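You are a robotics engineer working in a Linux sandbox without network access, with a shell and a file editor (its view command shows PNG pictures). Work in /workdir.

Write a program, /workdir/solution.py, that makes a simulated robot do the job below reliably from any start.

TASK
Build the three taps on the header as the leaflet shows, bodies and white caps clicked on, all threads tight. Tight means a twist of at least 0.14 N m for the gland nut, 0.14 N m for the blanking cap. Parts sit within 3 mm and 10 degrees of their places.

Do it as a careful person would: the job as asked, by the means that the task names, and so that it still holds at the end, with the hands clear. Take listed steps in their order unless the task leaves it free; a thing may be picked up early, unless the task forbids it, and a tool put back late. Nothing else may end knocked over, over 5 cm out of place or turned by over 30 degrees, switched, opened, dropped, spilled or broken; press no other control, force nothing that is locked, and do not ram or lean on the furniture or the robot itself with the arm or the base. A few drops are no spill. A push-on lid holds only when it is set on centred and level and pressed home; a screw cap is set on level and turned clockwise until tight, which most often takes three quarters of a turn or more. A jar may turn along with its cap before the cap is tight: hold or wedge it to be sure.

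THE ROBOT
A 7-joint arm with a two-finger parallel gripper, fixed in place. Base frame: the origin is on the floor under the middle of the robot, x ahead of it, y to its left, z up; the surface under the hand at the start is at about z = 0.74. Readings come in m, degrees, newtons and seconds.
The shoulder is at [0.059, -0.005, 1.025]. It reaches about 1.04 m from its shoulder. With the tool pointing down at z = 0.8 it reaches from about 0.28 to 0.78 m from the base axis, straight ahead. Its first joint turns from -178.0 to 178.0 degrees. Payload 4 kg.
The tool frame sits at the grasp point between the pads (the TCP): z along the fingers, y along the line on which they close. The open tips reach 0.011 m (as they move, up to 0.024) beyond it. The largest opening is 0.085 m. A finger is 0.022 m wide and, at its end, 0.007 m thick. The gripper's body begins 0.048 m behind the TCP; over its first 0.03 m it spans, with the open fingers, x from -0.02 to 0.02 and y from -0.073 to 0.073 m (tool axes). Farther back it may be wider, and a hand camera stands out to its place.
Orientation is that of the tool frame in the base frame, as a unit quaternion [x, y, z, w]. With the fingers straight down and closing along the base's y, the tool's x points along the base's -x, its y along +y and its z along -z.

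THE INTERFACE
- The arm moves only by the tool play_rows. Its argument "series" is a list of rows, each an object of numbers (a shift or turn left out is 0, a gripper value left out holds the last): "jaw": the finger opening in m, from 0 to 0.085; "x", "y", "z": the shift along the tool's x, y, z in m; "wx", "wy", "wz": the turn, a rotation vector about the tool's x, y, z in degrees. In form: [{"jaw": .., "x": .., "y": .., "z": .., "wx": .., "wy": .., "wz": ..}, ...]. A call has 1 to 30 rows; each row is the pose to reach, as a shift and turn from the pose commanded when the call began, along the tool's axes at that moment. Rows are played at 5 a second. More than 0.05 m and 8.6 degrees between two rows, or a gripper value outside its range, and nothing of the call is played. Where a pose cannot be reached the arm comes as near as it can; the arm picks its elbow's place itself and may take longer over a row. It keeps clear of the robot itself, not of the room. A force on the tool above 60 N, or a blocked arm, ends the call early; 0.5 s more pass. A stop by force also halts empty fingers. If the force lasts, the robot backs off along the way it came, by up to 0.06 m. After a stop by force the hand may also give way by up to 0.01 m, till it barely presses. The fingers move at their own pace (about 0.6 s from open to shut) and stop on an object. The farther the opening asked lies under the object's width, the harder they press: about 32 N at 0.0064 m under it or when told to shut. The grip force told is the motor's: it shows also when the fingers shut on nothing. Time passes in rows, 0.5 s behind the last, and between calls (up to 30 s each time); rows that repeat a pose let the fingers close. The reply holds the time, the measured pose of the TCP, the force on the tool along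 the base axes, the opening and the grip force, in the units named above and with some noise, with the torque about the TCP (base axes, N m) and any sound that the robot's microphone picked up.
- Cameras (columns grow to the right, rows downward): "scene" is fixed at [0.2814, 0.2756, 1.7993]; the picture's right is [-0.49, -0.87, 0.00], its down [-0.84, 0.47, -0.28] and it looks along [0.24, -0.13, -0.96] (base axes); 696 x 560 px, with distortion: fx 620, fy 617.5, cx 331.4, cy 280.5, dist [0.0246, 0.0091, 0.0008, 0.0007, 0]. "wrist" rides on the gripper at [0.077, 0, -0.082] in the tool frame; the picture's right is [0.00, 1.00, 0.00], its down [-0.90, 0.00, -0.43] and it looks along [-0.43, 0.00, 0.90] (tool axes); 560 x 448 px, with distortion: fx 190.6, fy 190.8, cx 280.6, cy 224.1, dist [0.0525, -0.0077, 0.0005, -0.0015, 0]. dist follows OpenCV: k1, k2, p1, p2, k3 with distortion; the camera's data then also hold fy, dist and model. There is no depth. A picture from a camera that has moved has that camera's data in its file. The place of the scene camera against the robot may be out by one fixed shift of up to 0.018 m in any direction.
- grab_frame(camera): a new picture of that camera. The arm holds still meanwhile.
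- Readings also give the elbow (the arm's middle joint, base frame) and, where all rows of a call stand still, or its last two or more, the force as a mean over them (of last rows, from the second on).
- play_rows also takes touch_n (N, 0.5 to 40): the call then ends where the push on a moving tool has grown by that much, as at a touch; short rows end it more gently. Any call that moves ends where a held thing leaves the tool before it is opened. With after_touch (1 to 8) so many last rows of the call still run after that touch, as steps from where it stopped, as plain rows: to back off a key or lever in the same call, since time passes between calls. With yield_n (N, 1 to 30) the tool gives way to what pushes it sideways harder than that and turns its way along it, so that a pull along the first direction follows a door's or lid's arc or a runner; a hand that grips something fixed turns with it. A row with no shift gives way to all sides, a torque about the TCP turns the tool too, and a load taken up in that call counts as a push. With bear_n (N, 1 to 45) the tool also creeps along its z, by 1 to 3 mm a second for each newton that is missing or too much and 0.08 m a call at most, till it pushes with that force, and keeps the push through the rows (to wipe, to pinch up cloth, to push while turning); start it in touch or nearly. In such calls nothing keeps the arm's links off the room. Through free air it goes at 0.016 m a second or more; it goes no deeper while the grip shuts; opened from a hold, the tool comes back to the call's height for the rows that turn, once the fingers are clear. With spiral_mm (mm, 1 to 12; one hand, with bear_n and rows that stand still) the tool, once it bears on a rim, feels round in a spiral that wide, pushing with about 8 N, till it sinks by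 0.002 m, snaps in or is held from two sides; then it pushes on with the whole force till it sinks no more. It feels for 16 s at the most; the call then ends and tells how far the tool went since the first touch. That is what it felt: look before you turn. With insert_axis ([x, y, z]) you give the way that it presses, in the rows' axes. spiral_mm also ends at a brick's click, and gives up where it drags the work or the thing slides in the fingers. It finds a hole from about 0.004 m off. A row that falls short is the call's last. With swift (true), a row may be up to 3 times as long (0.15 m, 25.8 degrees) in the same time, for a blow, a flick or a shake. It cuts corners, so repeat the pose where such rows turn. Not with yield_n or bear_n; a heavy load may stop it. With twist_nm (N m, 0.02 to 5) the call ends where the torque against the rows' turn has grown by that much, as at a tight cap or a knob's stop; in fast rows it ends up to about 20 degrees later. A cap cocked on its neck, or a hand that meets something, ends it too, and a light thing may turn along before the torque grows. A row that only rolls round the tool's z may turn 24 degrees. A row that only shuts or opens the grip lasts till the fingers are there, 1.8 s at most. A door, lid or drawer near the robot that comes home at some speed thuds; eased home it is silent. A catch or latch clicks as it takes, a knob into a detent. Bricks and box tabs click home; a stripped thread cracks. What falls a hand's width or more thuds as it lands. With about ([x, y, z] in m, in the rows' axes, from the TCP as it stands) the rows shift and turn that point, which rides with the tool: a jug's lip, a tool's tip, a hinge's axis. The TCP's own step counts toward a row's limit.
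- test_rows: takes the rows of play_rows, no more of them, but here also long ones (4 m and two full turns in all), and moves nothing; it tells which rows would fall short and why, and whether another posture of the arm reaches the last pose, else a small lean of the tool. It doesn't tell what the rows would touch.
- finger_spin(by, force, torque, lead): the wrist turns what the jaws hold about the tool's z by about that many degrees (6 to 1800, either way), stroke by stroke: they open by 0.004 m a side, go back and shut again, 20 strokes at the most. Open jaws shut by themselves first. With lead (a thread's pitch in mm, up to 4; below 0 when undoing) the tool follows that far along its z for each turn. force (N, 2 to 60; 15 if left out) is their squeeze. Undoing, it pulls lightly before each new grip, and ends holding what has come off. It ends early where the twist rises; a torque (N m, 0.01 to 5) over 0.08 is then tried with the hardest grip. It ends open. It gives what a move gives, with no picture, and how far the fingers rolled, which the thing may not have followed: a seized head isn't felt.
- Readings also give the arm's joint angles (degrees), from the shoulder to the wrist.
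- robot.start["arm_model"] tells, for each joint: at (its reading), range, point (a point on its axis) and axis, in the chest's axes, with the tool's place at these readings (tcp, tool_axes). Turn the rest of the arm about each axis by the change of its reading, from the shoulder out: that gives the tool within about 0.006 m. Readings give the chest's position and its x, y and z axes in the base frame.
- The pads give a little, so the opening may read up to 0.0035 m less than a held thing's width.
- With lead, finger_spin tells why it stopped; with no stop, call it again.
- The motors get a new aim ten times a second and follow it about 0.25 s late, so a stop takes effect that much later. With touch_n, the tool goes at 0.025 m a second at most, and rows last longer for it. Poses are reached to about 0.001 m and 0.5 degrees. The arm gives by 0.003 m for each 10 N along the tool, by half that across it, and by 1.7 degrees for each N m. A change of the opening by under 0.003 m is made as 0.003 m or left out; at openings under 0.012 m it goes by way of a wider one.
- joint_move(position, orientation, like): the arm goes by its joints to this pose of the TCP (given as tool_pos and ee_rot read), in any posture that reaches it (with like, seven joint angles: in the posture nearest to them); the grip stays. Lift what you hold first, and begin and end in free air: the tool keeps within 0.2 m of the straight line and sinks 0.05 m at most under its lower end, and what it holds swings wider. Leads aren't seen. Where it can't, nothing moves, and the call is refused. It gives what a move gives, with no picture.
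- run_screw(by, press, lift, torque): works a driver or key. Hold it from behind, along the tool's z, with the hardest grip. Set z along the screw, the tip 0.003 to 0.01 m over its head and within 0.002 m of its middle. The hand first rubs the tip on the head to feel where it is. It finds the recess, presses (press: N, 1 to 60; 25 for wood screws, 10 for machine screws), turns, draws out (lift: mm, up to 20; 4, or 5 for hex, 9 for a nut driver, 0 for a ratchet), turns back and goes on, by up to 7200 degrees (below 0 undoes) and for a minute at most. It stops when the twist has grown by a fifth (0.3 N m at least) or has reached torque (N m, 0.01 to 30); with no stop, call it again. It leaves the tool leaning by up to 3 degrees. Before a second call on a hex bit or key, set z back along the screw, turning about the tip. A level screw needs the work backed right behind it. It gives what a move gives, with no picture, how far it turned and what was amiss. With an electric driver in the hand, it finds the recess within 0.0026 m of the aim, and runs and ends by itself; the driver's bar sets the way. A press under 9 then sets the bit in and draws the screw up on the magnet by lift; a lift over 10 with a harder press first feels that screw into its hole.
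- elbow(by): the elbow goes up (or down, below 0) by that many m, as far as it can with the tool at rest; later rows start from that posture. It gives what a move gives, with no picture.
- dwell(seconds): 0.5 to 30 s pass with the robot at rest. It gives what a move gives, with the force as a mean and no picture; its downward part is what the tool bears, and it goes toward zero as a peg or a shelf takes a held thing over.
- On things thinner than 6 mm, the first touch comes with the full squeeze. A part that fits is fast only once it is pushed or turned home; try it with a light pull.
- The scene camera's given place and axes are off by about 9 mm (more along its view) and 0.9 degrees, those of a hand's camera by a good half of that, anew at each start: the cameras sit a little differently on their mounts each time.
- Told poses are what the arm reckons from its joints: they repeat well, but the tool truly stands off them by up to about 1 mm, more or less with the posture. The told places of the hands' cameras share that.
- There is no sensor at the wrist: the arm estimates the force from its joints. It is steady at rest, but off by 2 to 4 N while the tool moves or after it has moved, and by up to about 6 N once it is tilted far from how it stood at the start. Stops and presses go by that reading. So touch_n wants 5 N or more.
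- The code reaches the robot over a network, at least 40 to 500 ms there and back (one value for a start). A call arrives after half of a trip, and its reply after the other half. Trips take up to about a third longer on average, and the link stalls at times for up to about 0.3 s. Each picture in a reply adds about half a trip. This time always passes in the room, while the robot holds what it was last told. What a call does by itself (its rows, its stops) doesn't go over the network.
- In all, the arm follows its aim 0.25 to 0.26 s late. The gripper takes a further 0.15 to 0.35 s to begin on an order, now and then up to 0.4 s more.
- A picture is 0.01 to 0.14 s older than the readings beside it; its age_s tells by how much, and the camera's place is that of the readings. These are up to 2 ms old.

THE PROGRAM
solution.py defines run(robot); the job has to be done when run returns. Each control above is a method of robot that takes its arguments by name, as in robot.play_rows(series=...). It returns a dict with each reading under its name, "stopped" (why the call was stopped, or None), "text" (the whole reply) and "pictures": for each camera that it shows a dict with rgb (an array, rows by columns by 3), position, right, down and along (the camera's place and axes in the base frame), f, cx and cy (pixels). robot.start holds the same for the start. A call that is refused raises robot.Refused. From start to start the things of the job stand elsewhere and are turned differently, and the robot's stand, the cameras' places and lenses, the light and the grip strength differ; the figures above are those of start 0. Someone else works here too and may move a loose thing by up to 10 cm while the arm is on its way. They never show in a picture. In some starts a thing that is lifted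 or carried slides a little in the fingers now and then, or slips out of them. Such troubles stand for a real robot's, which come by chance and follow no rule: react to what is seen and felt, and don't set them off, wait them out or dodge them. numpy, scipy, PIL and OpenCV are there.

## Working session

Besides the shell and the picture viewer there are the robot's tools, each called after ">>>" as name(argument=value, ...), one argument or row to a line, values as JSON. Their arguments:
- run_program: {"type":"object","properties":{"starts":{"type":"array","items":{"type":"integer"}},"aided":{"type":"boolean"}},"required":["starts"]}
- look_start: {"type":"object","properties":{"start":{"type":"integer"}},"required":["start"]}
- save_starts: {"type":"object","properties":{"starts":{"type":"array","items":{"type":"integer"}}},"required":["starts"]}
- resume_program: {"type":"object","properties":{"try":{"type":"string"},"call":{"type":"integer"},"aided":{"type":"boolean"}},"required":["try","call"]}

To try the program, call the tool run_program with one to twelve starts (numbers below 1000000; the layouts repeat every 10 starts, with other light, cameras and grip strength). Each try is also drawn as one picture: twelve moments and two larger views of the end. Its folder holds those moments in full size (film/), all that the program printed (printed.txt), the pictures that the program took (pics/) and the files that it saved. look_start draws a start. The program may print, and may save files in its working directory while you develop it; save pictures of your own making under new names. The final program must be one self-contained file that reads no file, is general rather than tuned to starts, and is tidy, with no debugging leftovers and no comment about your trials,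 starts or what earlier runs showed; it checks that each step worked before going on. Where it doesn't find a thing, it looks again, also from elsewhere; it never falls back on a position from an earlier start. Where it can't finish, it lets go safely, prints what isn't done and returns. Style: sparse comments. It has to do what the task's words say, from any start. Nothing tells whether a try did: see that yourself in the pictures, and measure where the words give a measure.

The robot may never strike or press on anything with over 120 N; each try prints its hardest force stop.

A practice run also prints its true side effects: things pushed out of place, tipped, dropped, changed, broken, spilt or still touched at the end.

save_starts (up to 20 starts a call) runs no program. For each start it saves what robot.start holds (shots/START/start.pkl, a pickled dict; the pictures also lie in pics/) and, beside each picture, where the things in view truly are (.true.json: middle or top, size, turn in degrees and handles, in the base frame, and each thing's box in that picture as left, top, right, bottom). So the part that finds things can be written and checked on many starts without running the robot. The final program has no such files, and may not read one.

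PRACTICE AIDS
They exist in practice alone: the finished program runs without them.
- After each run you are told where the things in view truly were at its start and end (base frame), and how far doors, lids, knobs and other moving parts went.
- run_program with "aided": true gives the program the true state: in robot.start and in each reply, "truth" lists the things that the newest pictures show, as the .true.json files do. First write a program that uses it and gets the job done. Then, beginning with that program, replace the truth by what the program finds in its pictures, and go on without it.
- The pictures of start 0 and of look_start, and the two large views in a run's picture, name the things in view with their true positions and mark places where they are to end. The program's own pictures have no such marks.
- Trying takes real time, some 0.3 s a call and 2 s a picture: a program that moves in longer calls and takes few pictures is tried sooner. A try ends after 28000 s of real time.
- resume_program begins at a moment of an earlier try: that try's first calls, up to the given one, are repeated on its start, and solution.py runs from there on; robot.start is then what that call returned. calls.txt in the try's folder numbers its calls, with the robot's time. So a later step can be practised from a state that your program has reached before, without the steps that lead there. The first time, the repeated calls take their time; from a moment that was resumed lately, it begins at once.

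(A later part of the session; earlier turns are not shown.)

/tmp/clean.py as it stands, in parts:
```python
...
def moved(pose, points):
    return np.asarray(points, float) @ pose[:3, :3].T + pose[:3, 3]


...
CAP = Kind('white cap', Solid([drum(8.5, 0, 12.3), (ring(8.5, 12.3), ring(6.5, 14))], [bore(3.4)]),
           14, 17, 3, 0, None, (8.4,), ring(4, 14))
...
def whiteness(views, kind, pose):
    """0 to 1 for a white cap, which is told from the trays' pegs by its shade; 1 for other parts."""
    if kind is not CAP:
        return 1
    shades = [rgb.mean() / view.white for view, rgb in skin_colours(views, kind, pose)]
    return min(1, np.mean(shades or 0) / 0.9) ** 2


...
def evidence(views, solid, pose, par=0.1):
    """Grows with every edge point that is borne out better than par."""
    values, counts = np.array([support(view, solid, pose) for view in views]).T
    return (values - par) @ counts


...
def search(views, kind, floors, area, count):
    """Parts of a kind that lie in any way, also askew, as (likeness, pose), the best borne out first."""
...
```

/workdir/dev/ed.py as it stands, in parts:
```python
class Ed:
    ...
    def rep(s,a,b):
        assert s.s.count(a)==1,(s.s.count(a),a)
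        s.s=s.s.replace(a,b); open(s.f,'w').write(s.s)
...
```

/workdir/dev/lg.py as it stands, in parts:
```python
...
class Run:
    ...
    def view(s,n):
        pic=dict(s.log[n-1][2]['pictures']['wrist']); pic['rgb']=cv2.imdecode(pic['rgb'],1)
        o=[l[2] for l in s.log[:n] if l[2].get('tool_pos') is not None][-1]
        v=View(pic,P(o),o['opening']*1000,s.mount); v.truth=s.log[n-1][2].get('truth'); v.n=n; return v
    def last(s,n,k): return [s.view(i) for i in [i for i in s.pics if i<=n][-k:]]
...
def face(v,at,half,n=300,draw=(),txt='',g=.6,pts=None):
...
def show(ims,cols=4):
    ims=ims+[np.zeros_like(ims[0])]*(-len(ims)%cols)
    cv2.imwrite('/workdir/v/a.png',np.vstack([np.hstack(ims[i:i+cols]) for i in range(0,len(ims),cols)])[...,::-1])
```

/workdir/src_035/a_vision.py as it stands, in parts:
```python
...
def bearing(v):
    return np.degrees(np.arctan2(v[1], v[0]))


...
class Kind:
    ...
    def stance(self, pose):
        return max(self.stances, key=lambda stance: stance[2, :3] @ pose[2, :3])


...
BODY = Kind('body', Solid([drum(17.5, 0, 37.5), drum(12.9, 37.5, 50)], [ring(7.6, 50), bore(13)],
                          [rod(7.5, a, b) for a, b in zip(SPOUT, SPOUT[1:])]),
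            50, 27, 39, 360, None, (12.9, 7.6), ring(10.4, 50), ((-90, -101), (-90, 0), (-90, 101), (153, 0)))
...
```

```bash
cd /workdir/dev; ./st 044 218 'white cap on the COLD' 110 230 | grep -v 'header #\|^  trouble' | cut -c1-230
```

```text
  step =========== white cap on the COLD outlet t=1318 #632
  sight #634 0.26[790.9  46.4 739.8] 0.26[790.9  46.4 739.8] 0.25[792.3  44.  739.8] 0.13[752.6  78.2 743.8]
white cap on the COLD outlet: the white cap is no longer there
  stock #654 bla0.77(614,396) whi0.75(791,47) whi0.71(728,42)
  suspects #654 1 0.75 [790.8  46.8 746.8] t0
  examined #664  0.58 [791.   46.6 746. ] t1 TRUE[791.  46. 747.] y25.0 t0
  sight #666 0.24[726.3  43.2 743.8] 0.24[726.3  43.2 743.8] 0.42[689.4  60.  739.8] 0.39[730.6  42.1 743.8]
  plan cost 0.0 psi -30 lean 0 w 17 crowd 0.0
  pick #672 0.65 [728.3  41.1 739.8  -0.   -0.   -0. ] TRUE[728.  41. 747.] y-48.0 t0
  gripped t=1410 #675 p=[727.9  41.  766.9] psi=-30 F=[ 0.1 -1.  -0.2] Mz=-0.34 op=16.8 gf=21.5 
  hold score=0.34
  stands #678 psi -90 dH [-0. -0.] 0.54 mid [589.8 151.8 894.4] TRUE[590. 152. 895.] y-108.0 t0
  touch t=1421 #680 p=[590.7 152.2 891.7] psi=-90 F=[-0.1 -1.1  0.9] Mz=-0.32 op=16.8 gf=21.9  short=-0.20 off [ 0.6 -0.1]
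  inspect #684 0.61 gap 1.5 turn 0.0 tilt 0 TRUE[591. 152. 872.] y-108.0 t0
    # 686 ['heard: snap']
  click t=1433 #686 p=[591.  152.8 901.3] psi=-90 F=[ 0.7 -0.9  2. ] Mz=-0.33 op=0.0 gf=20.6 snap short=0.53
  inspect #689 0.64 gap 0.1 turn -0.0 tilt 0 TRUE[590. 152. 871.] y-108.0 t0
  step =========== white cap on the RINSE outlet t=1436 #689
  sight #691 0.18[790.3  48.7 739.8] 0.17[790.4  48.8 739.8] 0.26[793.4  47.4 743.8] 0.13[771.4  79.4 739.8]
white cap on the RINSE outlet: the white cap is no longer there
  stock #711 bla0.76(614,395) whi0.74(790,47)
  suspects #711 1 0.74 [790.2  46.8 746.8] t0 | 0.34 [529.3 133.4 755. ] t4
  examined #721  0.55 [791.4  46.6 746. ] t4 TRUE[791.  46. 747.] y25.0 t0
  sight #723 0.29[792.   43.9 743.8] 0.29[792.   43.9 743.8] 0.27[791.4  43.8 739.8] 0.17[759.7  69.8 743.8]
white cap on the RINSE outlet: the white cap is no longer there
  stock #743 bla0.76(614,396) whi0.74(791,47)
  suspects #743 1 0.74 [791.   46.8 746.8] t0 | 0.33 [529.2 133.5 753.7] t3
  examined #753   
  examined #763  0.58 [791.2  46.5 745.7] t3 TRUE[791.  46. 747.] y25.0 t0
  sight #765 0.21[791.   46.5 739.8] 0.21[791.   46.5 739.8] 0.29[793.2  47.5 743.8] 0.19[760.2  67.3 743.8]
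white cap on the RINSE outlet: the white cap is no longer there
  stock #785 bla0.77(614,395) whi0.74(790,47)
  suspects #785 1 0.74 [790.5  46.8 746.8] t0 | 0.34 [529.3 133.5 754.2] t1
  examined #795   
  examined #805  0.57 [791.2  46.6 745.8] t1 TRUE[791.  46. 747.] y25.0 t0
  sight #807 0.23[790.9  46.3 739.8] 0.23[790.9  46.3 739.8] 0.28[793.4  47.5 739.8] 0.14[760.   69.5 739.8]
white cap on the RINSE outlet: the white cap is no longer there
  stock #827 bla0.77(614,395) whi0.73(791,47)
  suspects #827 1 0.73 [790.5  46.9 746.8] t0
  examined #837  0.57 [791.1  46.5 746. ] t0 TRUE[791.  46. 747.] y25.0 t0
  sight #839 0.23[790.9  46.4 739.8] 0.23[790.9  46.4 739.8] 0.30[793.3  45.1 739.8] 0.25[758.   72.1 743.8]
white cap on the RINSE outlet: the white cap is no longer there
  stock #859 bla0.78(613,395) whi0.73(790,47) whi0.34(853,132)
  suspects #859 1 0.73 [789.9  46.7 746.8] t0 | 0.34 [853.  131.6 750.8] t0
  examined #869   
  examined #879  0.62 [791.2  46.5 745.9] t1 TRUE[791.  46. 747.] y25.0 t0
  sight #881 0.40[855.  132.  743.8] 0.40[855.  132.  743.8] 0.33[857.  132.2 743.8] 0.30[863.7  95.1 739.8]
  plan cost 15.8 psi 20 lean 35 w 17 crowd 1.5
  pick #887 0.13 [854.4 131.8 743.8   0.    0.   -0. ] 
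white cap on the RINSE outlet: the white cap is no longer there
  stock #907 bla0.76(613,395) whi0.73(791,47)
  suspects #907 1 0.73 [790.6  46.9 746.8] t0 | 0.32 [529.1 133.4 755.1] t4
  examined #917   
  examined #927  0.58 [790.9  46.7 746.1] t0 TRUE[791.  46. 747.] y25.0 t0
  sight #929 0.32[790.9  47.  739.8] 0.31[790.9  47.  739.8] 0.34[793.9  45.6 743.8] 0.17[764.9   8.  743.8]
  plan cost 1.4 psi 40 lean 10 w 17 crowd 0.0
  pick #935 0.56 [790.9  46.8 739.8  -0.   -0.    0. ] TRUE[791.  46. 747.] y25.0 t0
  gripped t=1933 #938 p=[788.8  45.  768.5] psi=40 F=[-0.5  0.7  0.8] Mz=-0.3 op=16.8 gf=22.2 
    # 940 STOP stopped in row 7: the held thing left the tool; the commanded pose is now the measured one
    # 940 ['heard: thud']
white cap on the RINSE outlet: stopped in row 7: the held thing left the tool; the commanded pose is now the measured one
  inspect #950 0.03 gap 9.1 turn -0.0 tilt 0 
  stock #962 bla0.77(613,396) whi0.55(712,-57)
  suspects #962 1 0.55 [712.4 -57.2 750.8] t0
  examined #972  0.48 [712.2 -58.2 752.1] t16 TRUE[713. -57. 752.] y-8.0 t86
  plan cost 4.5 psi -93 lean 16 w 17 crowd 2.9
  gripped t=2019 #977 p=[713.6 -58.5 773.2] psi=-93 F=[-1.5  1.3 -1.2] Mz=-0.17 op=16.8 gf=21.5 
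  set down t=2032 #981 p=[426.3 101.3 769.6] psi=20 F=[-0.5 -0.8 -0.5] Mz=-0.33 op=16.8 gf=21.9  room=80.00
  examined #993  0.43 [421.7  98.2 747.6] t13 TRUE[421.  98. 748.] y109.0 t90
  plan cost 0.0 psi -91 lean 12 w 17 crowd 0.0
  gripped t=2068 #998 p=[420.3 102.4 767.7] psi=-91 F=[-0.1  0.8 -0.2] Mz=-0.15 op=14.0 gf=14.6 
white cap on the RINSE outlet: the fingers missed the white cap
  inspect #1008 0.03 gap 8.9 turn -0.0 tilt 0 
  stock #1020 bla0.77(614,395)
  stock #1044 bla0.79(614,395) whi0.31(421,98)
  suspects #1044 0 
  sight #1046 0.42[421.8  96.4 743.8] 0.42[421.8  96.4 743.8] 0.37[423.7  96.2 743.8] 0.13[430.8  64.8 743.8]
  plan cost 0.0 psi 70 lean -0 w 17 crowd 0.0
  pick #1052 0.28 [422.3  96.2 739.8   0.   -0.   -0. ] TRUE[423.  96. 748.] y90.0 t90
  gripped t=2164 #1055 p=[422.5  96.4 766.7] psi=70 F=[-0.1 -0.2 -1. ] Mz=-0.32 op=14.0 gf=14.4 
white cap on the RINSE outlet: the fingers missed the white cap
  inspect #1065 0.04 gap 9.4 turn 0.0 tilt 0 
  stock #1077 bla0.76(613,395) whi0.35(853,132) whi0.34(420,96)
  suspects #1077 1 0.35 [853.3 131.8 750.8] t0 | 0.34 [419.8  96.  746.8] t0 | 0.32 [529.2 133.3 754.8] t3
  examined #1087  0.42 [422.5  93.9 746.2] t4 TRUE[422.  95. 748.] y70.0 t90
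  sight #1089 0.37[422.8  94.4 743.8] 0.37[422.6  94.4 743.8] 0.37[422.7  94.5 743.8] 0.15[411.8 107.8 739.8]
  plan cost 0.0 psi -72 lean 0 w 17 crowd 0.0
  pick #1095 0.25 [421.7  94.6 739.8   0.   -0.   -1.7] TRUE[422.  95. 748.] y70.0 t90
  gripped t=2252 #1098 p=[421.6  94.7 766.8] psi=-72 F=[-0.7  1.1 -1. ] Mz=-0.14 op=19.6 gf=29.2 
white cap on the RINSE outlet: the fingers missed the white cap
```

```bash
cd /workdir; sed -n 60,605p src/a_vision.py
```

```text
def ring(radius, z, n=32):
    a = np.arange(n) * 2 * np.pi / n
    return np.c_[radius * np.cos(a), radius * np.sin(a), np.full(n, z)]


def oblong(x, y, z):
    return np.array([[-x, -y, z], [x, -y, z], [x, y, z], [-x, y, z]], float)


def drum(radius, low, high):
    return ring(radius, low), ring(radius, high)


def rod(radius, a, b):
    way = np.subtract(b, a)
    pose = frame(a, pitch=bearing(way[[2, 0]]))
    return tuple(moved(pose, loop) for loop in drum(radius, 0, norm(way)))


class Solid:
    """Convex blocks, each between two anticlockwise loops, flat marks on them, and pipes whose ends are no edges."""

    def __init__(self, blocks, marks=(), pipes=()):
        self.blocks, self.marks, self.pipes = list(blocks), list(marks), list(pipes)
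        self.planes, edges = [], []
        for index, (low, high) in enumerate(self.blocks + self.pipes):
            side = unit(np.cross(np.roll(low, -1, 0) - low, high - low))
            under, over = -self.normal(low), self.normal(high)
            normals = np.vstack([side, under, over])
            self.planes.append((normals, (normals * np.vstack([low, low[0], high[0]])).sum(1)))
            edges += zip(low, high, side, np.roll(side, 1, 0))
            if index < len(self.blocks):
                edges += zip(low, np.roll(low, -1, 0), side, [under] * len(low))
                edges += zip(high, np.roll(high, -1, 0), side, [over] * len(low))
        for loop in self.marks:
            up = [self.normal(loop)] * len(loop)
            edges += zip(loop, np.roll(loop, -1, 0), up, up)
        samples = []
        for a, b, left, right in edges:
            n = max(1, round(norm(b - a) / 1.5))
            samples += [(a + (b - a) * (i + 0.5) / n, unit(b - a), left, right) for i in range(n)]
        self.points, self.tangents, self.left, self.right = np.array(samples).transpose(1, 0, 2)
        bend = (self.left * self.right).sum(1)
        self.smooth = (bend > 0.6) & (bend < 0.9999)

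    @staticmethod
    def normal(loop):
        return unit(np.cross(loop, np.roll(loop, -1, 0)).sum(0))

    def joined(self, other, pose):
        pairs = (self.blocks, other.blocks), (self.marks, other.marks), (self.pipes, other.pipes)
        return Solid(*(own + [moved(pose, piece) for piece in new] for own, new in pairs))

    def hides(self, points, eye):
        hidden = np.zeros(len(points), bool)
        for normals, offsets in self.planes:
            rate = (eye - points) @ normals.T + 1e-9
            meet = (offsets - 0.1 - points @ normals.T) / rate
            hidden |= np.where(rate < 0, meet, 0).max(1, initial=0) < np.where(rate > 0, meet, 1).min(1)
        return hidden

    def outline(self, eye):
        """The edge points that show from the eye, and their tangents."""
        left = ((eye - self.points) * self.left).sum(1) > 0
        right = ((eye - self.points) * self.right).sum(1) > 0
        shown = np.flatnonzero(np.where(self.smooth, left != right, left | right))
        shown = shown[~self.hides(self.points[shown], eye)]
        return self.points[shown], self.tangents[shown]


# ---------------------------------------------------------------- the parts

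@dataclass(frozen=True, eq=False)
class Kind:
    name: str
    solid: Solid
    height: float
    width: float  # where it is gripped
    tips: float  # height of the fingertips over its foot
    period: float  # turn after which it looks the same; 0 if round
    hue: float | None
    rings: tuple  # radii of the round edges of its top
    skin: np.ndarray  # points that show its colour
    falls: tuple = ((-90, 0), (180, 0))  # pitch and spin of the other ways that it can lie

    @property
    def middle(self):
        return np.array([0, 0, self.height / 2])

    @cached_property
    def stances(self):
        """The ways that it rests on a floor, upright first. The others are righted by tipping them towards x."""
        return [np.eye(4)] + [self.grounded(frame(pitch=pitch) @ frame(yaw=spin)) for pitch, spin in self.falls]

    def grounded(self, pose):
        x, y, _ = moved(pose, self.middle)
        return frame((-x, -y, -moved(pose, self.solid.points)[:, 2].min())) @ pose

    def stance(self, pose):
        return max(self.stances, key=lambda stance: stance[2, :3] @ pose[2, :3])


def bore(radius):
    return ring(radius, 0)[::-1]


def handle_kind(colour, hue):
    wing = [(8.5, -4.6), (22.5, -3.2), (24.3, -2.2), (25, 0), (24.3, 2.2), (22.5, 3.2), (8.5, 4.6)]
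    wings = np.c_[np.vstack([wing, np.negative(wing)]), np.zeros(14)]
    solid = Solid([(oblong(8.5, 8.5, 0), oblong(8.5, 8.5, 14)), (wings, wings + (0, 0, 13.5))],
                  [oblong(3.1, 3.1, 14), oblong(3.1, 3.1, 0)[::-1], oblong(8.5, 4.5, 0)[::-1]])
    skin = np.array([(s * x, 0, 13) for s in (-1, 1) for x in range(6, 23, 2)])
    return Kind(colour + ' handle', solid, 14, 17, 3, 180, hue, (), skin, ((-90, 90), (180, 90)))


SEAL = Kind('seal', Solid([drum(18, 0, 8)], [ring(12.9, 8), bore(12.9)]),
            8, 11, 4, 0, 142, (18, 12.9), ring(15.5, 7), ((-90, 0),))
SPOUT = [(0, 0, 28), (40, 0, 28.5), (46.5, 0, 25.5), (52.5, 0, 10)]
BODY = Kind('body', Solid([drum(17.5, 0, 37.5), drum(12.9, 37.5, 50)], [ring(7.6, 50), bore(13)],
                          [rod(7.5, a, b) for a, b in zip(SPOUT, SPOUT[1:])]),
            50, 27, 39, 360, None, (12.9, 7.6), ring(10.4, 50), ((-90, -101), (-90, 0), (-90, 101), (153, 0)))
STEM = [drum(3.1, 30, 47), drum(2.5, 47, 57)]
SPINDLE = Kind('spindle', Solid([drum(6.9, 0, 30)], [], STEM), 57, 5.5, 34.5, 90, 42, (),
               np.vstack([ring(5.5, 28, 8), [(0, 0, z) for z in range(18, 55, 2)]]), ((-90, 0),))
SOCKETED = Solid([], [ring(6.9, 30)], [drum(6.9, 13, 30), *STEM])
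NUT = Kind('gland nut', Solid([drum(18.2, 0, 16)], [ring(4.4, 16), bore(14.2)]),
           16, 36, 3, 0, None, (18.2, 4.4), ring(11, 16))
CAP = Kind('white cap', Solid([drum(8.5, 0, 12.3), (ring(8.5, 12.3), ring(6.5, 14))], [bore(3.4)]),
           14, 17, 3, 0, None, (8.4,), ring(4, 14))
BLANK = Kind('blanking cap', Solid([drum(17.7, 0, 22)], [bore(13.3)]), 22, 35.5, 10, 0, 44, (17.7,), ring(11, 22))
HANDLES = [handle_kind('red', 0), handle_kind('blue', 222), handle_kind('orange', 22)]

OUTLETS = np.array([(x, 0, 0) for x in (-76, 0, 76, 144)], float)
OUTLET_HEIGHT = 70
LABELS = OUTLETS[:3] + (0, -62, -59.5)
HEADER = Solid([tuple(loop + at for loop in drum(12.5, -24, -1)) for at in OUTLETS],
               [ring(7.75, 0) + at for at in OUTLETS] + [oblong(27.75, 8.8, 0) + at for at in LABELS])
MAIN_PIPE = moved(frame((0, 0, -43), pitch=90), np.vstack([ring(18, x, 12) for x in range(-95, 164, 6)]))


# ---------------------------------------------------------------- seeing

def tip(opening):
    """How far the fingertips stand beyond the TCP."""
    return 11 + 57.15 * (np.sqrt(1 - (opening / 114.3 - 0.103) ** 2) - 0.767)


class View:
    """A picture of the wrist camera, with the tool pose that it was taken at."""

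    def __init__(self, picture, tool, opening, mount):
        rgb = cv2.GaussianBlur(picture['rgb'].astype(np.float32), (0, 0), 0.6)
        lit = rgb[rgb.sum(2) >= np.median(rgb.sum(2))] + 1
        self.rgb = rgb / np.median(lit / lit.mean(1, keepdims=True), 0)
        self.focal = np.array([picture['f'], picture.get('fy', picture['f'])])
        self.centre = np.array([picture['cx'], picture['cy']])
        self.dist = picture.get('dist', np.zeros(5))
        self.tool, self.opening, self.mount = tool, opening, mount
        self.mask = self.masked_for = None

    @property
    def camera(self):
        return self.tool @ self.mount

    def pixels(self, points, camera=None):
        local = moved(inv(self.camera if camera is None else camera), points)
        x, y = (local[..., i] / np.maximum(local[..., 2], 1) for i in (0, 1))
        k1, k2, p1, p2, k3 = self.dist
        r2 = np.minimum(x * x + y * y, 5)
        gain = 1 + r2 * (k1 + r2 * (k2 + r2 * k3)) + 2 * p1 * y.clip(-3, 3) + 2 * p2 * x.clip(-3, 3)
        return np.stack([x * gain + p2 * r2, y * gain + p1 * r2], -1) * self.focal + self.centre

    @staticmethod
    def sample(image, uv, how=cv2.INTER_LINEAR):
        flat = uv.astype(np.float32).reshape(len(uv), -1, 2)
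        return cv2.remap(image, flat, None, how).reshape(uv.shape[:-1] + image.shape[2:])

    def clear(self):
        """1 where the gripper does not hide the room."""
        if not np.array_equal(self.masked_for, self.mount):
            self.mask, self.masked_for = self.draw_mask(), self.mount.copy()
        return self.mask

    def draw_mask(self):
        y, z = self.opening / 2, tip(self.opening)
        pieces = ([(11.5, y - 0.5, z + 0.5), (11.5, y + 8, z + 0.5), (11.5, y - 0.5, z - 39), (11, y + 20, z - 39),
                   (9, y + 15, z - 5)],
                  [(20, y + 2, z - 38), (20, y + 14, z - 38), (14, y + 32, z - 44), (20, 3, -75), (20, 73, -70)],
                  [(20, -1, -46), (20, 80, -46), (60, -1, -70), (60, 80, -70)])
        mask = np.zeros(self.rgb.shape[:2], np.float32)
        mask[4:-4, 4:-4] = 1
        for piece in pieces:
            for side in (-1, 1):
                corners = np.vstack([np.multiply(piece, (s, side, 1)) for s in (-1, 1)])
                cv2.fillConvexPoly(mask, cv2.convexHull(np.int32(self.pixels(corners, self.mount).round())), 0)
        return mask

    @cached_property
    def grain(self):
        return float(np.median(norm(self.rgb[:240, 2:] - self.rgb[:240, :-2], axis=2))) / 2

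    @cached_property
    def white(self):
        return np.percentile(self.rgb, 90)

    @cached_property
    def edges(self):
        return edge_field(self.rgb, self.grain)

    def outline(self, solid, pose):
        """Edge points of the solid in its own frame, their pixels, and the edges' normals there."""
        points, tangents = solid.outline(moved(inv(pose), self.camera[:3, 3]))
        uv = self.pixels(moved(pose, points))
        along = unit(self.pixels(moved(pose, points + 0.1 * tangents)) - uv)
        shown = self.sample(self.clear(), uv) > 0.99
        return points[shown], uv[shown], along[shown, ::-1] * (-1, 1)

    def nearest_edges(self, uv, across, reach):
        steps = np.arange(-reach - 1, reach + 1.01, 0.25)
        line = uv[:, None] + across[:, None] * steps[:, None]
        along = across[:, None, ::-1] * (-1, 1)
        profile = sum(self.sample(self.rgb, line + k * along, cv2.INTER_CUBIC) for k in (-1, 0, 1)) / 3
        slope = norm(profile[:, 4:] - profile[:, :-4], axis=2)
        before, here, after, steps = slope[:, :-2], slope[:, 1:-1], slope[:, 2:], steps[3:-3]
        merit = here * (here >= before) * (here > after) * np.exp(-0.5 * (steps / reach) ** 2)
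        best = np.arange(len(uv)), merit.argmax(1)
        fine = 0.125 * (before - after)[best] / np.minimum((before + after - 2 * here)[best], -1e-6)
        weight = np.clip((merit[best] / self.grain - 1.5) / 5, 0, 1)
        return uv + across * (steps[best[1]] + fine.clip(-0.25, 0.25))[:, None], weight


def edge_field(rgb, grain):
    """Edge direction as a doubled angle, with a length near 1 on any edge that is clear of the grain."""
    gy, gx = np.gradient(rgb, axis=(0, 1))
    xx, yy, xy = (gx * gx).sum(2), (gy * gy).sum(2), (gx * gy).sum(2)
    power = xx + yy
    scale = (power + cv2.dilate(power, np.ones((3, 3)))) / 2 + (2 * grain + 0.02 * rgb.mean(2)) ** 2
    return np.dstack([xx - yy, 2 * xy]) / scale[..., None]


def hue_of(rgb):
    r, g, b = np.moveaxis(rgb, -1, 0)
    return np.degrees(np.arctan2(np.sqrt(3) * (g - b), 2 * r - g - b))


def colour_match(rgb, hue):
    vivid = np.clip((np.ptp(rgb, axis=-1) / (rgb.max(-1) + 20) - 0.15) / 0.2, 0, 1)
    if hue is None:
        return 1 - vivid ** 2
    return vivid * np.exp(-(wrap(hue_of(rgb) - hue) / (12 if hue < 60 else 28)) ** 4)


def support(view, solid, pose):
    """How well the picture's edges bear out the solid at this pose, and on how many points."""
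    _, uv, across = view.outline(solid, pose)
    if len(uv) < 10:
        return 0.0, 0
    doubled = np.c_[across[:, 0] ** 2 - across[:, 1] ** 2, 2 * across.prod(1)]
    return float((view.sample(view.edges, uv) * doubled).sum(1).mean()), len(uv)


def mean_support(views, solid, pose):
    values, counts = np.array([support(view, solid, pose) for view in views]).T
    return values @ counts / (counts.sum() + 1)


def adjust(matches, pose, slack, scale, about=None, mount_slack=None, x=None):
    """Robust least squares for a pose, and for the camera's mount if that has slack."""
    about = pose if about is None else about
    rest = inv(about) @ pose
    slack = np.r_[slack, [] if mount_slack is None else mount_slack]
    x = np.zeros(len(slack)) if x is None else x
    weights = np.concatenate([match[4] for match in matches])

    def misses(x):
        placed = about @ nudge(x[:6]) @ rest
        shift = nudge(x[6:]) if len(x) > 6 else np.eye(4)
        return np.concatenate([((view.pixels(moved(placed, points), view.camera @ shift) - uv) * across).sum(1)
                               for view, points, uv, across, _ in matches])

    miss = misses(x)
    slopes = np.array([(misses(x + step) - miss) / 0.001 for step in 0.001 * np.eye(len(x))])
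    for _ in range(6):
        weighted = slopes * weights / (1 + (miss / scale) ** 2)
        x = x - np.linalg.solve(weighted @ slopes.T + np.diag(slack ** -2.0), weighted @ miss + x / slack ** 2)
        miss = misses(x)
    return x


def edge_matches(views, solid, pose, reach):
    matches = []
    for view in views:
        points, uv, across = view.outline(solid, pose)
        if len(uv):
            found, weight = view.nearest_edges(uv, across, reach)
            matches.append((view, points, found, across, weight))
    return matches


def fit(views, solid, pose, slack, reaches=(4, 2.5, 1.5, 1.5), about=None):
    """Draws the solid onto the edges in the views; slack is its freedom along and about the axes of `about`."""
    about = pose if about is None else about
    x, fitted = None, pose
    for reach in reaches:
        matches = edge_matches(views, solid, fitted, reach)
        if matches:
            x = adjust(matches, pose, slack, reach / 3, about, x=x)
            fitted = about @ nudge(x) @ inv(about) @ pose
    return fitted


def plane(low, high, z, step):
    x, y = np.meshgrid(np.arange(low[0], high[0], step), np.arange(low[1], high[1], step))
    return np.dstack([x, y, np.full(x.shape, z)])


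def overlay(views, points, measure, margin):
    """Mean of measure(rgb, view) on a level grid over the views, the steep ones counting most."""
    total, weights = 0, 1e-3
    for view in views:
        uv = view.pixels(points)
        weight = cv2.erode(view.sample(view.clear(), uv), np.ones((margin, margin)))
        if weight.any():
            weight = weight * unit(view.camera[:3, 3] - points)[..., 2] ** 4
            total, weights = total + weight * measure(view.sample(view.rgb, uv), view), weights + weight
    return np.float32(total / weights + np.zeros(points.shape[:2]))


def ring_response(rgb, grain, radii):
    n = int(max(radii)) + 2
    y, x = np.mgrid[-n:n + 1, -n:n + 1]
    r2 = x * x + y * y + 1e-6
    bands = [np.exp(-((np.sqrt(r2) - radius) / 0.7) ** 2) for radius in radii]
    band = np.mean([b / b.sum() for b in bands], 0)
    field = edge_field(rgb, grain)
    return (cv2.filter2D(field[..., 0], -1, band * (x * x - y * y) / r2)
            + cv2.filter2D(field[..., 1], -1, band * 2 * x * y / r2))


def peaks(response, spacing, count):
    rows, columns = np.nonzero((response == cv2.dilate(response, np.ones((spacing, spacing)))) & (response > 0.1))
    order = np.argsort(-response[rows, columns])[:count]
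    return rows[order], columns[order]


def find_header(views):
    """A rough pose from the three labels and the four bores, and how well they match."""
    step = 2
    tops, plate = (plane(*BENCH, TABLE + OUTLET_HEIGHT + z, step) for z in (0, LABELS[0, 2]))
    bores = overlay(views, tops, lambda rgb, view: cv2.dilate(
        ring_response(rgb, view.grain, (7.75 / step, 12.5 / step)), np.ones((7, 7))), 21)
    clues = [(cv2.blur(bores, (5, 5)), at) for at in OUTLETS]
    for kind, at in zip(HANDLES, LABELS):
        clues.append((cv2.blur(overlay(views, plate, lambda rgb, _: colour_match(rgb, kind.hue), 21), (9, 9)), at))
    best = 0, np.eye(4)
    for yaw in range(-180, 180, 2):
        turn = frame(yaw=yaw)
        score = sum(np.roll(clue, -np.int32((moved(turn, at) / step).round())[1::-1], (0, 1)) for clue, at in clues)
        if score.max() / len(clues) > best[0]:
            best = score.max() / len(clues), frame(tops.reshape(-1, 3)[score.argmax()], yaw)
    return best


def landmark_matches(views, header):
    """The bores and labels, each sought on its own near where it should show."""
    patch = plane((-55, -40), (56, 41), 0, 1)
    radius = norm(patch[26:-26, 41:-41], axis=2)
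    mouth = np.float32((radius < 12) - 1.8 * (radius < 7.75))
    label = np.pad(np.ones((17, 55), np.float32), 6)
    marks = [(at, mouth, None) for at in OUTLETS] + [(at, label, kind.hue) for at, kind in zip(LABELS, HANDLES)]
    matches = []
    for view in views:
        clear = view.clear()
        for at, template, hue in marks:
            uv = view.pixels(moved(header, patch + at))
            rgb = view.sample(view.rgb, uv)
            image = rgb.mean(2) if hue is None else colour_match(rgb, hue)
            score = cv2.matchTemplate(np.float32(image), template, cv2.TM_CCOEFF_NORMED)
            _, top, _, (column, row) = cv2.minMaxLoc(score)
            rows, columns = template.shape
            if top > 0.6 and view.sample(clear, uv[row:row + rows, column:column + columns]).min() > 0:
                found = uv[row + rows // 2, column + columns // 2]
                matches.append((view, np.array([at, at]), found, np.eye(2), np.ones(2)))
    return matches


def calibrate(views, header, mount):
    """Finds the header and corrects the camera's mount, which all views share, in place."""
    for reach in (12, 6, 3, 2, 1.5, 1.5, 1.5):
        matches = landmark_matches(views, header) if reach > 3 else edge_matches(views, HEADER, header, reach)
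        if len(matches) < 3:
            raise Trouble('the header does not show')
        x = adjust(matches, header, (20, 20, 2, 0.001, 0.001, 5), reach / 3, mount_slack=(8, 8, 8, 1, 1, 1))
        header, mount[:] = header @ nudge(x[:6]), mount @ nudge(x[6:])
    return header


def skin_colours(views, kind, pose):
    for view in views:
        uv = view.pixels(moved(pose, kind.skin))
        shown = view.sample(view.clear(), uv) > 0.99
        if shown.mean() > 0.5:
            yield view, view.sample(view.rgb, uv[shown])


def likeness(views, kind, pose, solid=None):
    """0 to 1: how much the views look like this part at this pose, by its edges and its colour."""
    tints = [colour_match(rgb, kind.hue).mean() for _, rgb in skin_colours(views, kind, pose)]
    return mean_support(views, solid or standing(kind), pose) * min(1, 1.5 * np.mean(tints or 0))


def whiteness(views, kind, pose):
    """0 to 1 for a white cap, which is told from the trays' pegs by its shade; 1 for other parts."""
    if kind is not CAP:
        return 1
    shades = [rgb.mean() / view.white for view, rgb in skin_colours(views, kind, pose)]
    return min(1, np.mean(shades or 0) / 0.9) ** 2


def standing(kind):
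    return SOCKETED if kind is SPINDLE else kind.solid


def evidence(views, solid, pose, par=0.1):
    """Grows with every edge point that is borne out better than par."""
    values, counts = np.array([support(view, solid, pose) for view in views]).T
    return (values - par) @ counts


def best_turn(views, solid, pose, turns):
    return max((pose @ frame(yaw=turn) for turn in turns), key=lambda turned: evidence(views, solid, turned))


def settle(views, kind, pose, floors):
    """Fits a part that stands at one of the heights floors(place); its likeness and pose."""
    slack = 3, 3, 0.01, 0.01, 0.01, 5 if kind.period > 90 else 0.01
    shifts = [np.zeros(3), *ring(3, 0, 6)] if kind is SPINDLE else [np.zeros(3)]
    poses = [fit(views, standing(kind), frame(shift) @ raised(pose, floor - pose[2, 3]), slack)
             for floor in floors(pose[:3, 3]) for shift in shifts]
    pose = max(poses, key=lambda pose: np.mean([support(view, standing(kind), pose)[0] for view in views]))
    return likeness(views, kind, pose), pose


def nearest_views(views, solid, pose):
    """Of many views, the three nearest that show the solid; of a few, all that do."""
    views = sorted(views, key=lambda view: norm((view.camera - pose)[:3, 3]))
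    return list(islice((view for view in views if support(view, solid, pose)[1]), 3 if len(views) > 5 else None))


def locate(views, kind, at, floors):
    """The likeness and pose of a part that stands within a few mm of this place."""
    solid, at = standing(kind), np.r_[at[:2], floors(at).mean()]
    views = nearest_views(views, solid, frame(at))
    if not views:
        return 0.0, frame(at)
    pose, slack = frame(at), (5, 5, 2, 0.01, 0.01)
    if kind in HANDLES:
        starts = [fit(views, solid, frame(at, yaw), (*slack, 20)) for yaw in range(0, 180, 15)]
        pose = max(starts, key=lambda start: mean_support(views, solid, start))
    if kind is BODY:
        pose = fit(views, solid, pose, (*slack, 0.01))
        if mean_support(views, solid, pose) > 0.15:
            pose = best_turn(views, solid, pose, range(0, 360, 3))
    return settle(views, kind, pose, floors)


def find(views, kind, floors, area=BENCH, count=8):
    """Standing parts of a kind, as (likeness, pose), the best first."""
    step = 1.25
    top = kind.skin[:, 2].mean()
    points = plane(*area, TABLE + 2 + top, step)

    def measure(rgb, view):
        if not kind.rings:
            return cv2.GaussianBlur(colour_match(rgb, kind.hue), (0, 0), (9 if kind in HANDLES else 4) / step)
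        tint = cv2.GaussianBlur(colour_match(rgb, kind.hue), (0, 0), 0.7 * kind.rings[0] / step)
        tint = np.minimum(5 * tint, 1) if kind.hue else tint
        return tint * ring_response(rgb, view.grain, np.divide(kind.rings, step))

    places = points[peaks(overlay(views, points, measure, 15), 15, count)] - (0, 0, top)
    found = []
    for score, pose in sorted((locate(views, kind, at, floors) for at in places), key=lambda found: -found[0]):
        if all(norm(pose[:2, 3] - other[:2, 3]) > 15 for _, other in found):
            found.append((score, pose))
    return found


def silhouette(solid, pose, step):
    """The edge field of the solid as seen from above the origin."""
    points, tangents = solid.outline(moved(inv(pose), (0, 0, 250)))
    cells = np.int32((moved(pose, points)[:, 1::-1] / step).round())
    n = abs(cells).max() + 3
    x, y = pose[:2, :3] @ tangents.T
    field = np.zeros((2 * n + 1, 2 * n + 1, 2), np.float32)
    np.add.at(field, tuple((cells + n).T), np.c_[y * y - x * x, -2 * x * y] / len(points))
    return cv2.GaussianBlur(field, (0, 0), 0.7)


def guesses(views, kind, stance, floors, area, count):
    """The poses in this stance whose outline matches the views best."""
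    step = 1.25
    points = plane(*area, TABLE + 4 + moved(stance, kind.middle)[2], step)

    def measure(rgb, view):
        tint = cv2.dilate(colour_match(rgb, kind.hue), np.ones((5, 5)))
        return np.moveaxis(edge_field(rgb, view.grain), 2, 0) * tint

    field = np.dstack(overlay(views, points, measure, 5) * np.ones((2, 1, 1), np.float32))
    best, yaws = np.zeros((2, *field.shape[:2]), np.float32)
    for yaw in range(0, 360, 10 if kind.period or abs(stance[2, 2]) < 0.5 else 360):
        pattern = silhouette(kind.solid, frame(yaw=yaw) @ stance, step)
        response = sum(cv2.filter2D(field[..., i], -1, pattern[..., i], borderType=cv2.BORDER_CONSTANT) for i in (0, 1))
        best, yaws = np.maximum(best, response), np.where(response > best, yaw, yaws)
    found = peaks(best, 15, count)
    return [frame((*at[:2], floors(at).max()), yaw) @ stance for at, yaw in zip(points[found], yaws[found])]


def fit_askew(views, kind, pose, trials):
    """The best free fit from the pose, shifted and turned in these ways about the upper end of its axis."""
    crown = frame(moved(pose, kind.middle * (1 + pose[2, 2])))
    poses = [fit(views, kind.solid, crown @ nudge(trial) @ inv(crown) @ pose, (4, 4, 4, 3, 3, 5),
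                 (4, 4, 2.5, 1.5, 1.5), crown) for trial in trials]
    return max(((evidence(views, kind.solid, pose, 0.25), pose) for pose in poses), key=lambda one: one[0])


def search(views, kind, floors, area, count):
    """Parts of a kind that lie in any way, also askew, as (likeness, pose), the best borne out first."""
    found = []
    jolts = np.diag([0, 0, 5, 15, 15, 0])[1:5]
    for stance in kind.stances:
        turns = range(0, 360, 180 if abs(stance[2, 2]) < 0.5 else 45 if kind is BODY else 360)
        fits = []
        for guess in guesses(views, kind, stance, floors, area, count):
            if near := nearest_views(views, kind.solid, guess):
                fits += [(*fit_askew(near, kind, guess, [(0, 0, 0, 0, 0, turn)]), near) for turn in turns]
        fits.sort(key=lambda one: -one[0])
        for rank, (merit, pose, near) in enumerate(fits):
            for _ in range(2 * (rank < 2)):
                merit, pose = fit_askew(near, kind, pose, [*jolts, *-jolts[1:]])
            if kind.period <= 90 and abs(pose[2, 2]) < 0.8:  # its turn about its own axis does not show
                pose = pose @ frame(yaw=bearing(pose[2]))
            sunk = floors(moved(pose, kind.middle)).min() - moved(pose - stance, kind.middle)[2]
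            if sunk < 2.5 + kind.height / 10:
                found.append((merit, likeness(near, kind, pose, kind.solid), pose))
    return [(score, pose) for _, score, pose in sorted(found, key=lambda one: -one[0])]
```

```bash
cd /workdir; cat dev/lg.py
```

```text
import sys,time,glob,pickle; sys.path.insert(0,'/workdir/src')
from c_job import *
from vw import grid,bright
np.set_printoptions(precision=1,suppress=True,linewidth=200)
def six(T): return np.r_[T[:3, 3], Rotation.from_matrix(T[:3, :3]).as_rotvec(degrees=True)]
KINDS={k.name:k for k in [SEAL,BODY,SPINDLE,NUT,CAP,BLANK]+HANDLES}
def P(o):
    T=frame(1000*np.array(o['tool_pos'])); T[:3,:3]=Rotation.from_quat(o['ee_rot']).as_matrix(); return T
class Run:
    def __init__(s,n,st='*'):
        s.dir=glob.glob(f'/workdir/runs/{int(n):03d}_start{st}')[0]
        s.log,s.notes=pickle.load(open(glob.glob(s.dir+'/**/log.pkl',recursive=True)[0],'rb'))
        c=[d for w,i,d in s.notes if w=='calibrated']
        s.mount=c[0]['mount'] if c else frame((77, 0, -82), pitch=-25.475) @ frame(yaw=90); s.header=c[0]['header'] if c else None
        s.pics=[i+1 for i,l in enumerate(s.log) if l[0]=='grab_frame']
    def view(s,n):
        pic=dict(s.log[n-1][2]['pictures']['wrist']); pic['rgb']=cv2.imdecode(pic['rgb'],1)
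        o=[l[2] for l in s.log[:n] if l[2].get('tool_pos') is not None][-1]
        v=View(pic,P(o),o['opening']*1000,s.mount); v.truth=s.log[n-1][2].get('truth'); v.n=n; return v
    def last(s,n,k): return [s.view(i) for i in [i for i in s.pics if i<=n][-k:]]
    def get(s,what,kind=''): return [(i,d) for w,i,d in s.notes if w==what and kind in d.get('kind','')]
def face(v,at,half,n=300,draw=(),txt='',g=.6,pts=None):
    at=np.array(at,float); c=v.camera[:3,3]; d=unit(at-c); r=unit(-v.camera[:3,0]+d*(v.camera[:3,0]@d)); dn=np.cross(d,r)
    q=(np.arange(n)-(n-1)/2)/n*2*half
    uv=v.pixels(at+q[None,:,None]*r+q[:,None,None]*dn); im=bright(np.clip(v.sample(v.rgb,uv,cv2.INTER_CUBIC),0,999),g).copy()
    def dots(X,col):
        X=X-c; X=X*(((at-c)@d)/(X@d))[:,None]+c-at
        for u in np.c_[X@r,X@dn]/(2*half)*n+(n-1)/2: cv2.circle(im,tuple(int(a) for a in np.clip(u*16,-1e6,1e6)),6,col,-1,cv2.LINE_AA,4)
    for (so,po),col in zip(draw,[(255,0,255),(0,255,255),(255,255,0)]): dots(moved(po,v.outline(so,po)[0]),col)
    if pts is not None: dots(pts,(255,0,0))
    cv2.putText(im,f'{v.n} {txt}',(3,12),0,.42,(0,255,0)); return im
def calls(r,a,b):
    for i in range(a,b+1):
        n,k,o=r.log[i-1]
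        if o.get('tool_pos') is None: print(i,n); continue
        T=P(o); print(i,n,len(k.get('series',[])),{x:y for x,y in k.items() if x in('touch_n','twist_nm')},T[:3,3],'psi %.0f'%bearing(T[:,0]),'op %.1f'%(o['opening']*1000),o['grasp_force'],o['contact_force'],o['moment'][2],(o.get('stopped') or '')[:40])
def show(ims,cols=4):
    ims=ims+[np.zeros_like(ims[0])]*(-len(ims)%cols)
    cv2.imwrite('/workdir/v/a.png',np.vstack([np.hstack(ims[i:i+cols]) for i in range(0,len(ims),cols)])[...,::-1])
```

```bash
cd /workdir/dev; cat > t50.py <<'EOF'
from lg import *
r=Run(44,218)
ims=[face(r.view(r.last(n,1)[0].n),(791,46,750),35,240) for n in (634,691,723,765,807)]
ims+=[face(v,(421,98,748),25,240) for v in r.last(993,5)]
ims+=[face(v,(713,-57,752),25,240) for v in r.last(972,5)]
show(ims,5)
fl=lambda at: np.array([739.8,743.8])
for n,at in ((972,(713,-57,752)),(993,(421,98,748)),(1087,(422,95,748))):
    vs=r.last(n,5); at=np.array(at,float)
    f=search(vs,CAP,fl,(at-60,at+60),5)
    print(n,[ (t['centre'],t['yaw'],t['tilt']) for t in vs[0].truth if 'handle cap' in t['name'] and t['tilt']>10], vs[0].grain)
    for s,p in f[:8]: print('  ',round(s,2),round(evidence(vs,CAP.solid,p,.25),1),moved(p,CAP.middle),round(np.degrees(np.arccos(p[2,2]))),round(whiteness(vs,CAP,p),2))
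EOF
python t50.py
```

```text
972 [([0.713, -0.057, 0.752], -8.0, 86)] 1.623103380203247
   0.48 109.6 [712.4 -58.2 751.9] 16 1
   0.35 56.9 [712.1 -58.  752.7] 93 0.95
   0.33 41.3 [713.  -57.8 752.3] 83 0.52
   0.31 36.4 [711.9 -58.3 750.4] 166 0.64
   0.15 -46.5 [696.8 -53.3 747.4] 36 0.1
   0.11 -70.8 [726.5 -63.6 753.2] 96 0.34
   0.11 -72.6 [727.8 -63.3 752.8] 80 0.16
   0.1 -76.4 [696.7 -50.8 749. ] 92 0.18
993 [([0.421, 0.098, 0.748], 109.0, 90)] 1.4859769344329834
   0.43 86.2 [421.7  98.3 747.6] 14 1
   0.36 62.2 [422.1  99.  744.8] 173 0.63
   0.34 48.8 [421.4  98.8 746.2] 98 0.72
   0.33 47.1 [421.8  98.3 747.2] 100 0.8
1087 [([0.422, 0.095, 0.748], 70.0, 90)] 1.66074800491333
   0.43 84.2 [422.5  93.7 746.8] 4 1
   0.36 61.7 [423.1  93.6 743.9] 175 0.64
   0.36 57.4 [423.1  94.9 747.2] 78 0.77
   0.1 -70.2 [429.8  44.3 753.5] 18 0.75
   0.08 -91.6 [430.4  37.3 744.6] 173 0.78
```

View /workdir/v/a.png

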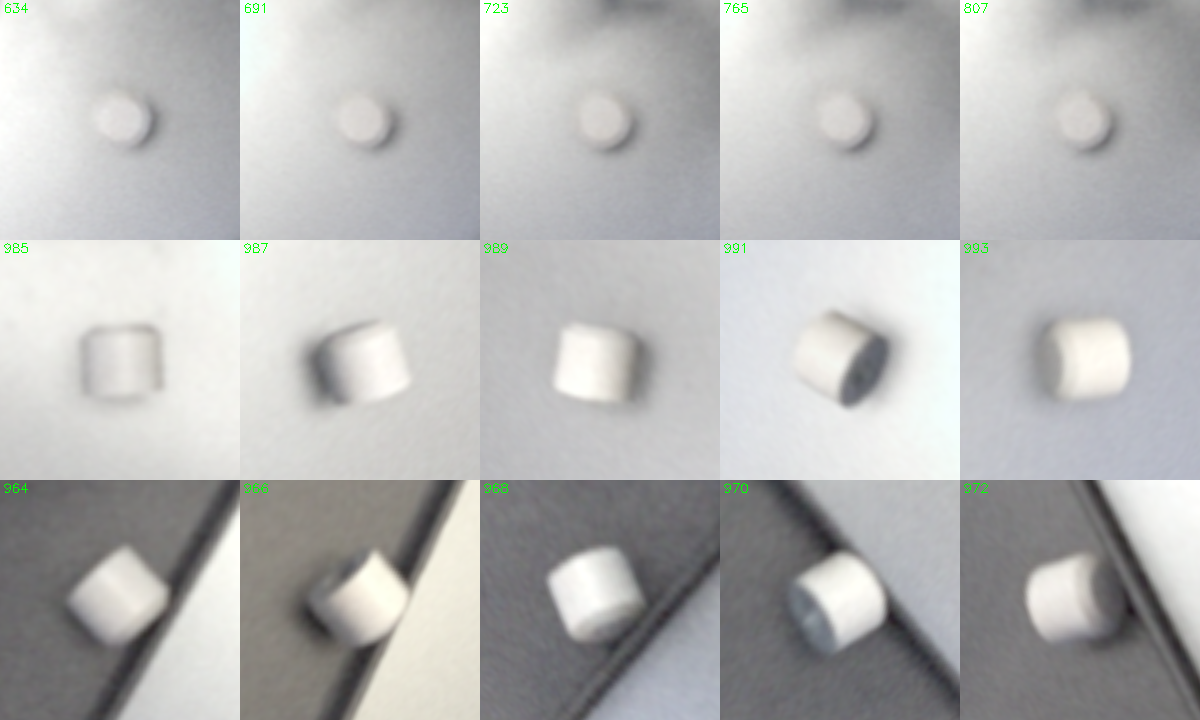

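```bash
cd /workdir/dev; python - <<'EOF'
from ed import Ed
e = Ed('a_vision.py')
e.rep('''        turns = range(0, 360, 180 if abs(stance[2, 2]) < 0.5 else 45 if kind is BODY else 360)
''','''        on_side = abs(stance[2, 2]) < 0.5
        turns = range(0, 360, 45 if kind is (CAP if on_side else BODY) else 180 if on_side else 360)
''')
EOF
cat > t51.py <<'EOF'
from lg import *
r=Run(44,218)
fl=lambda at: np.array([739.8,743.8])
ims=[]
for n,at in ((972,(713,-57,752)),(993,(421,98,748)),(1087,(422,95,748)),(664,(791,46,747)),(721,(791,46,747))):
    vs=r.last(n,5); at=np.array(at,float); t=time.time()
    f=search(vs,CAP,fl,(at-60,at+60),5)
    print(n,[ (t['centre'],t['yaw'],t['tilt']) for t in vs[0].truth if 'handle cap' in t['name'] and t['tilt']>10], time.time()-t)
    for s,p in f[:7]: print('  ',round(s,2),round(evidence(vs,CAP.solid,p,.25),1),moved(p,CAP.middle),round(np.degrees(np.arccos(p[2,2]))),round(bearing(p[:,2])),round(whiteness(vs,CAP,p),2))
    if len(ims)<15: ims+=[face(v,at,25,240,[(CAP.solid,f[0][1])]) for v in vs]
show(ims,5)
EOF
python t51.py
```

```text
972 [([0.713, -0.057, 0.752], -8.0, 86)] 3.2661502361297607
   0.5 139.6 [712.5 -58.9 751.8] 93 -106 0.47
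   0.46 108.5 [712.9 -57.2 752. ] 86 73 0.64
   0.48 109.6 [712.4 -58.2 751.9] 16 101 1
   0.35 55.0 [712.1 -57.8 752.4] 93 162 0.92
   0.32 37.3 [712.8 -57.6 752.1] 86 -23 0.55
   0.31 36.4 [711.9 -58.3 750.4] 166 -128 0.64
   0.19 -36.7 [711.2 -58.1 751.7] 95 39 0.76
993 [([0.421, 0.098, 0.748], 109.0, 90)] 2.0107181072235107
   0.42 92.4 [422.1  98.7 748. ] 92 20 0.93
   0.43 86.2 [421.7  98.3 747.6] 14 136 1
   0.4 76.3 [420.9  98.4 747.9] 92 -160 0.8
   0.36 62.2 [422.1  99.  744.8] 173 48 0.63
   0.34 56.5 [421.8  98.4 748.8] 95 -78 0.87
   0.34 42.1 [421.4  99.2 747.1] 89 101 0.74
   0.16 -50.2 [422.5  97.9 748.4] 93 61 0.91
1087 [([0.422, 0.095, 0.748], 70.0, 90)] 2.8773865699768066
   0.41 88.6 [423.   94.2 747.7] 94 -20 0.81
   0.43 84.2 [422.5  93.7 746.8] 4 -2 1
   0.4 79.9 [421.8  94.6 747.7] 89 159 0.84
   0.36 61.7 [423.1  93.6 743.9] 175 -51 0.64
   0.34 48.4 [422.9  94.7 748. ] 82 74 0.76
   0.32 34.7 [422.7  93.1 747.5] 84 -110 0.88
   0.15 -50.9 [422.7  95.4 747.7] 91 27 0.72
664 [] 3.5366833209991455
   0.62 175.3 [728.2  41.4 746.3] 1 -152 1
   0.57 144.9 [791.   46.5 746. ] 1 33 1
   0.49 131.2 [728.1  41.4 744.9] 180 137 0.57
   0.39 72.1 [791.1  46.5 744.5] 179 -66 0.59
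   0.29 22.8 [791.1  46.2 745.5] 93 -53 0.6
   0.27 12.2 [791.   46.8 746.1] 92 32 0.65
   0.25 -2.5 [791.4  46.6 746.6] 94 87 0.69
721 [] 2.7249937057495117
   0.55 140.0 [791.4  46.6 745.9] 4 179 1
   0.38 72.7 [791.4  46.5 744.5] 176 -10 0.59
   0.26 7.9 [791.1  46.8 745.5] 92 30 0.61
   0.15 7.1 [850.5  93.  757.7] 88 -2 0.22
   0.19 -14.0 [849.2  98.1 753.1] 94 179 0.73
   0.2 -27.6 [791.6  48.8 750.7] 91 -93 1
   0.19 -31.7 [791.5  48.3 747.4] 91 -4 0.62
```

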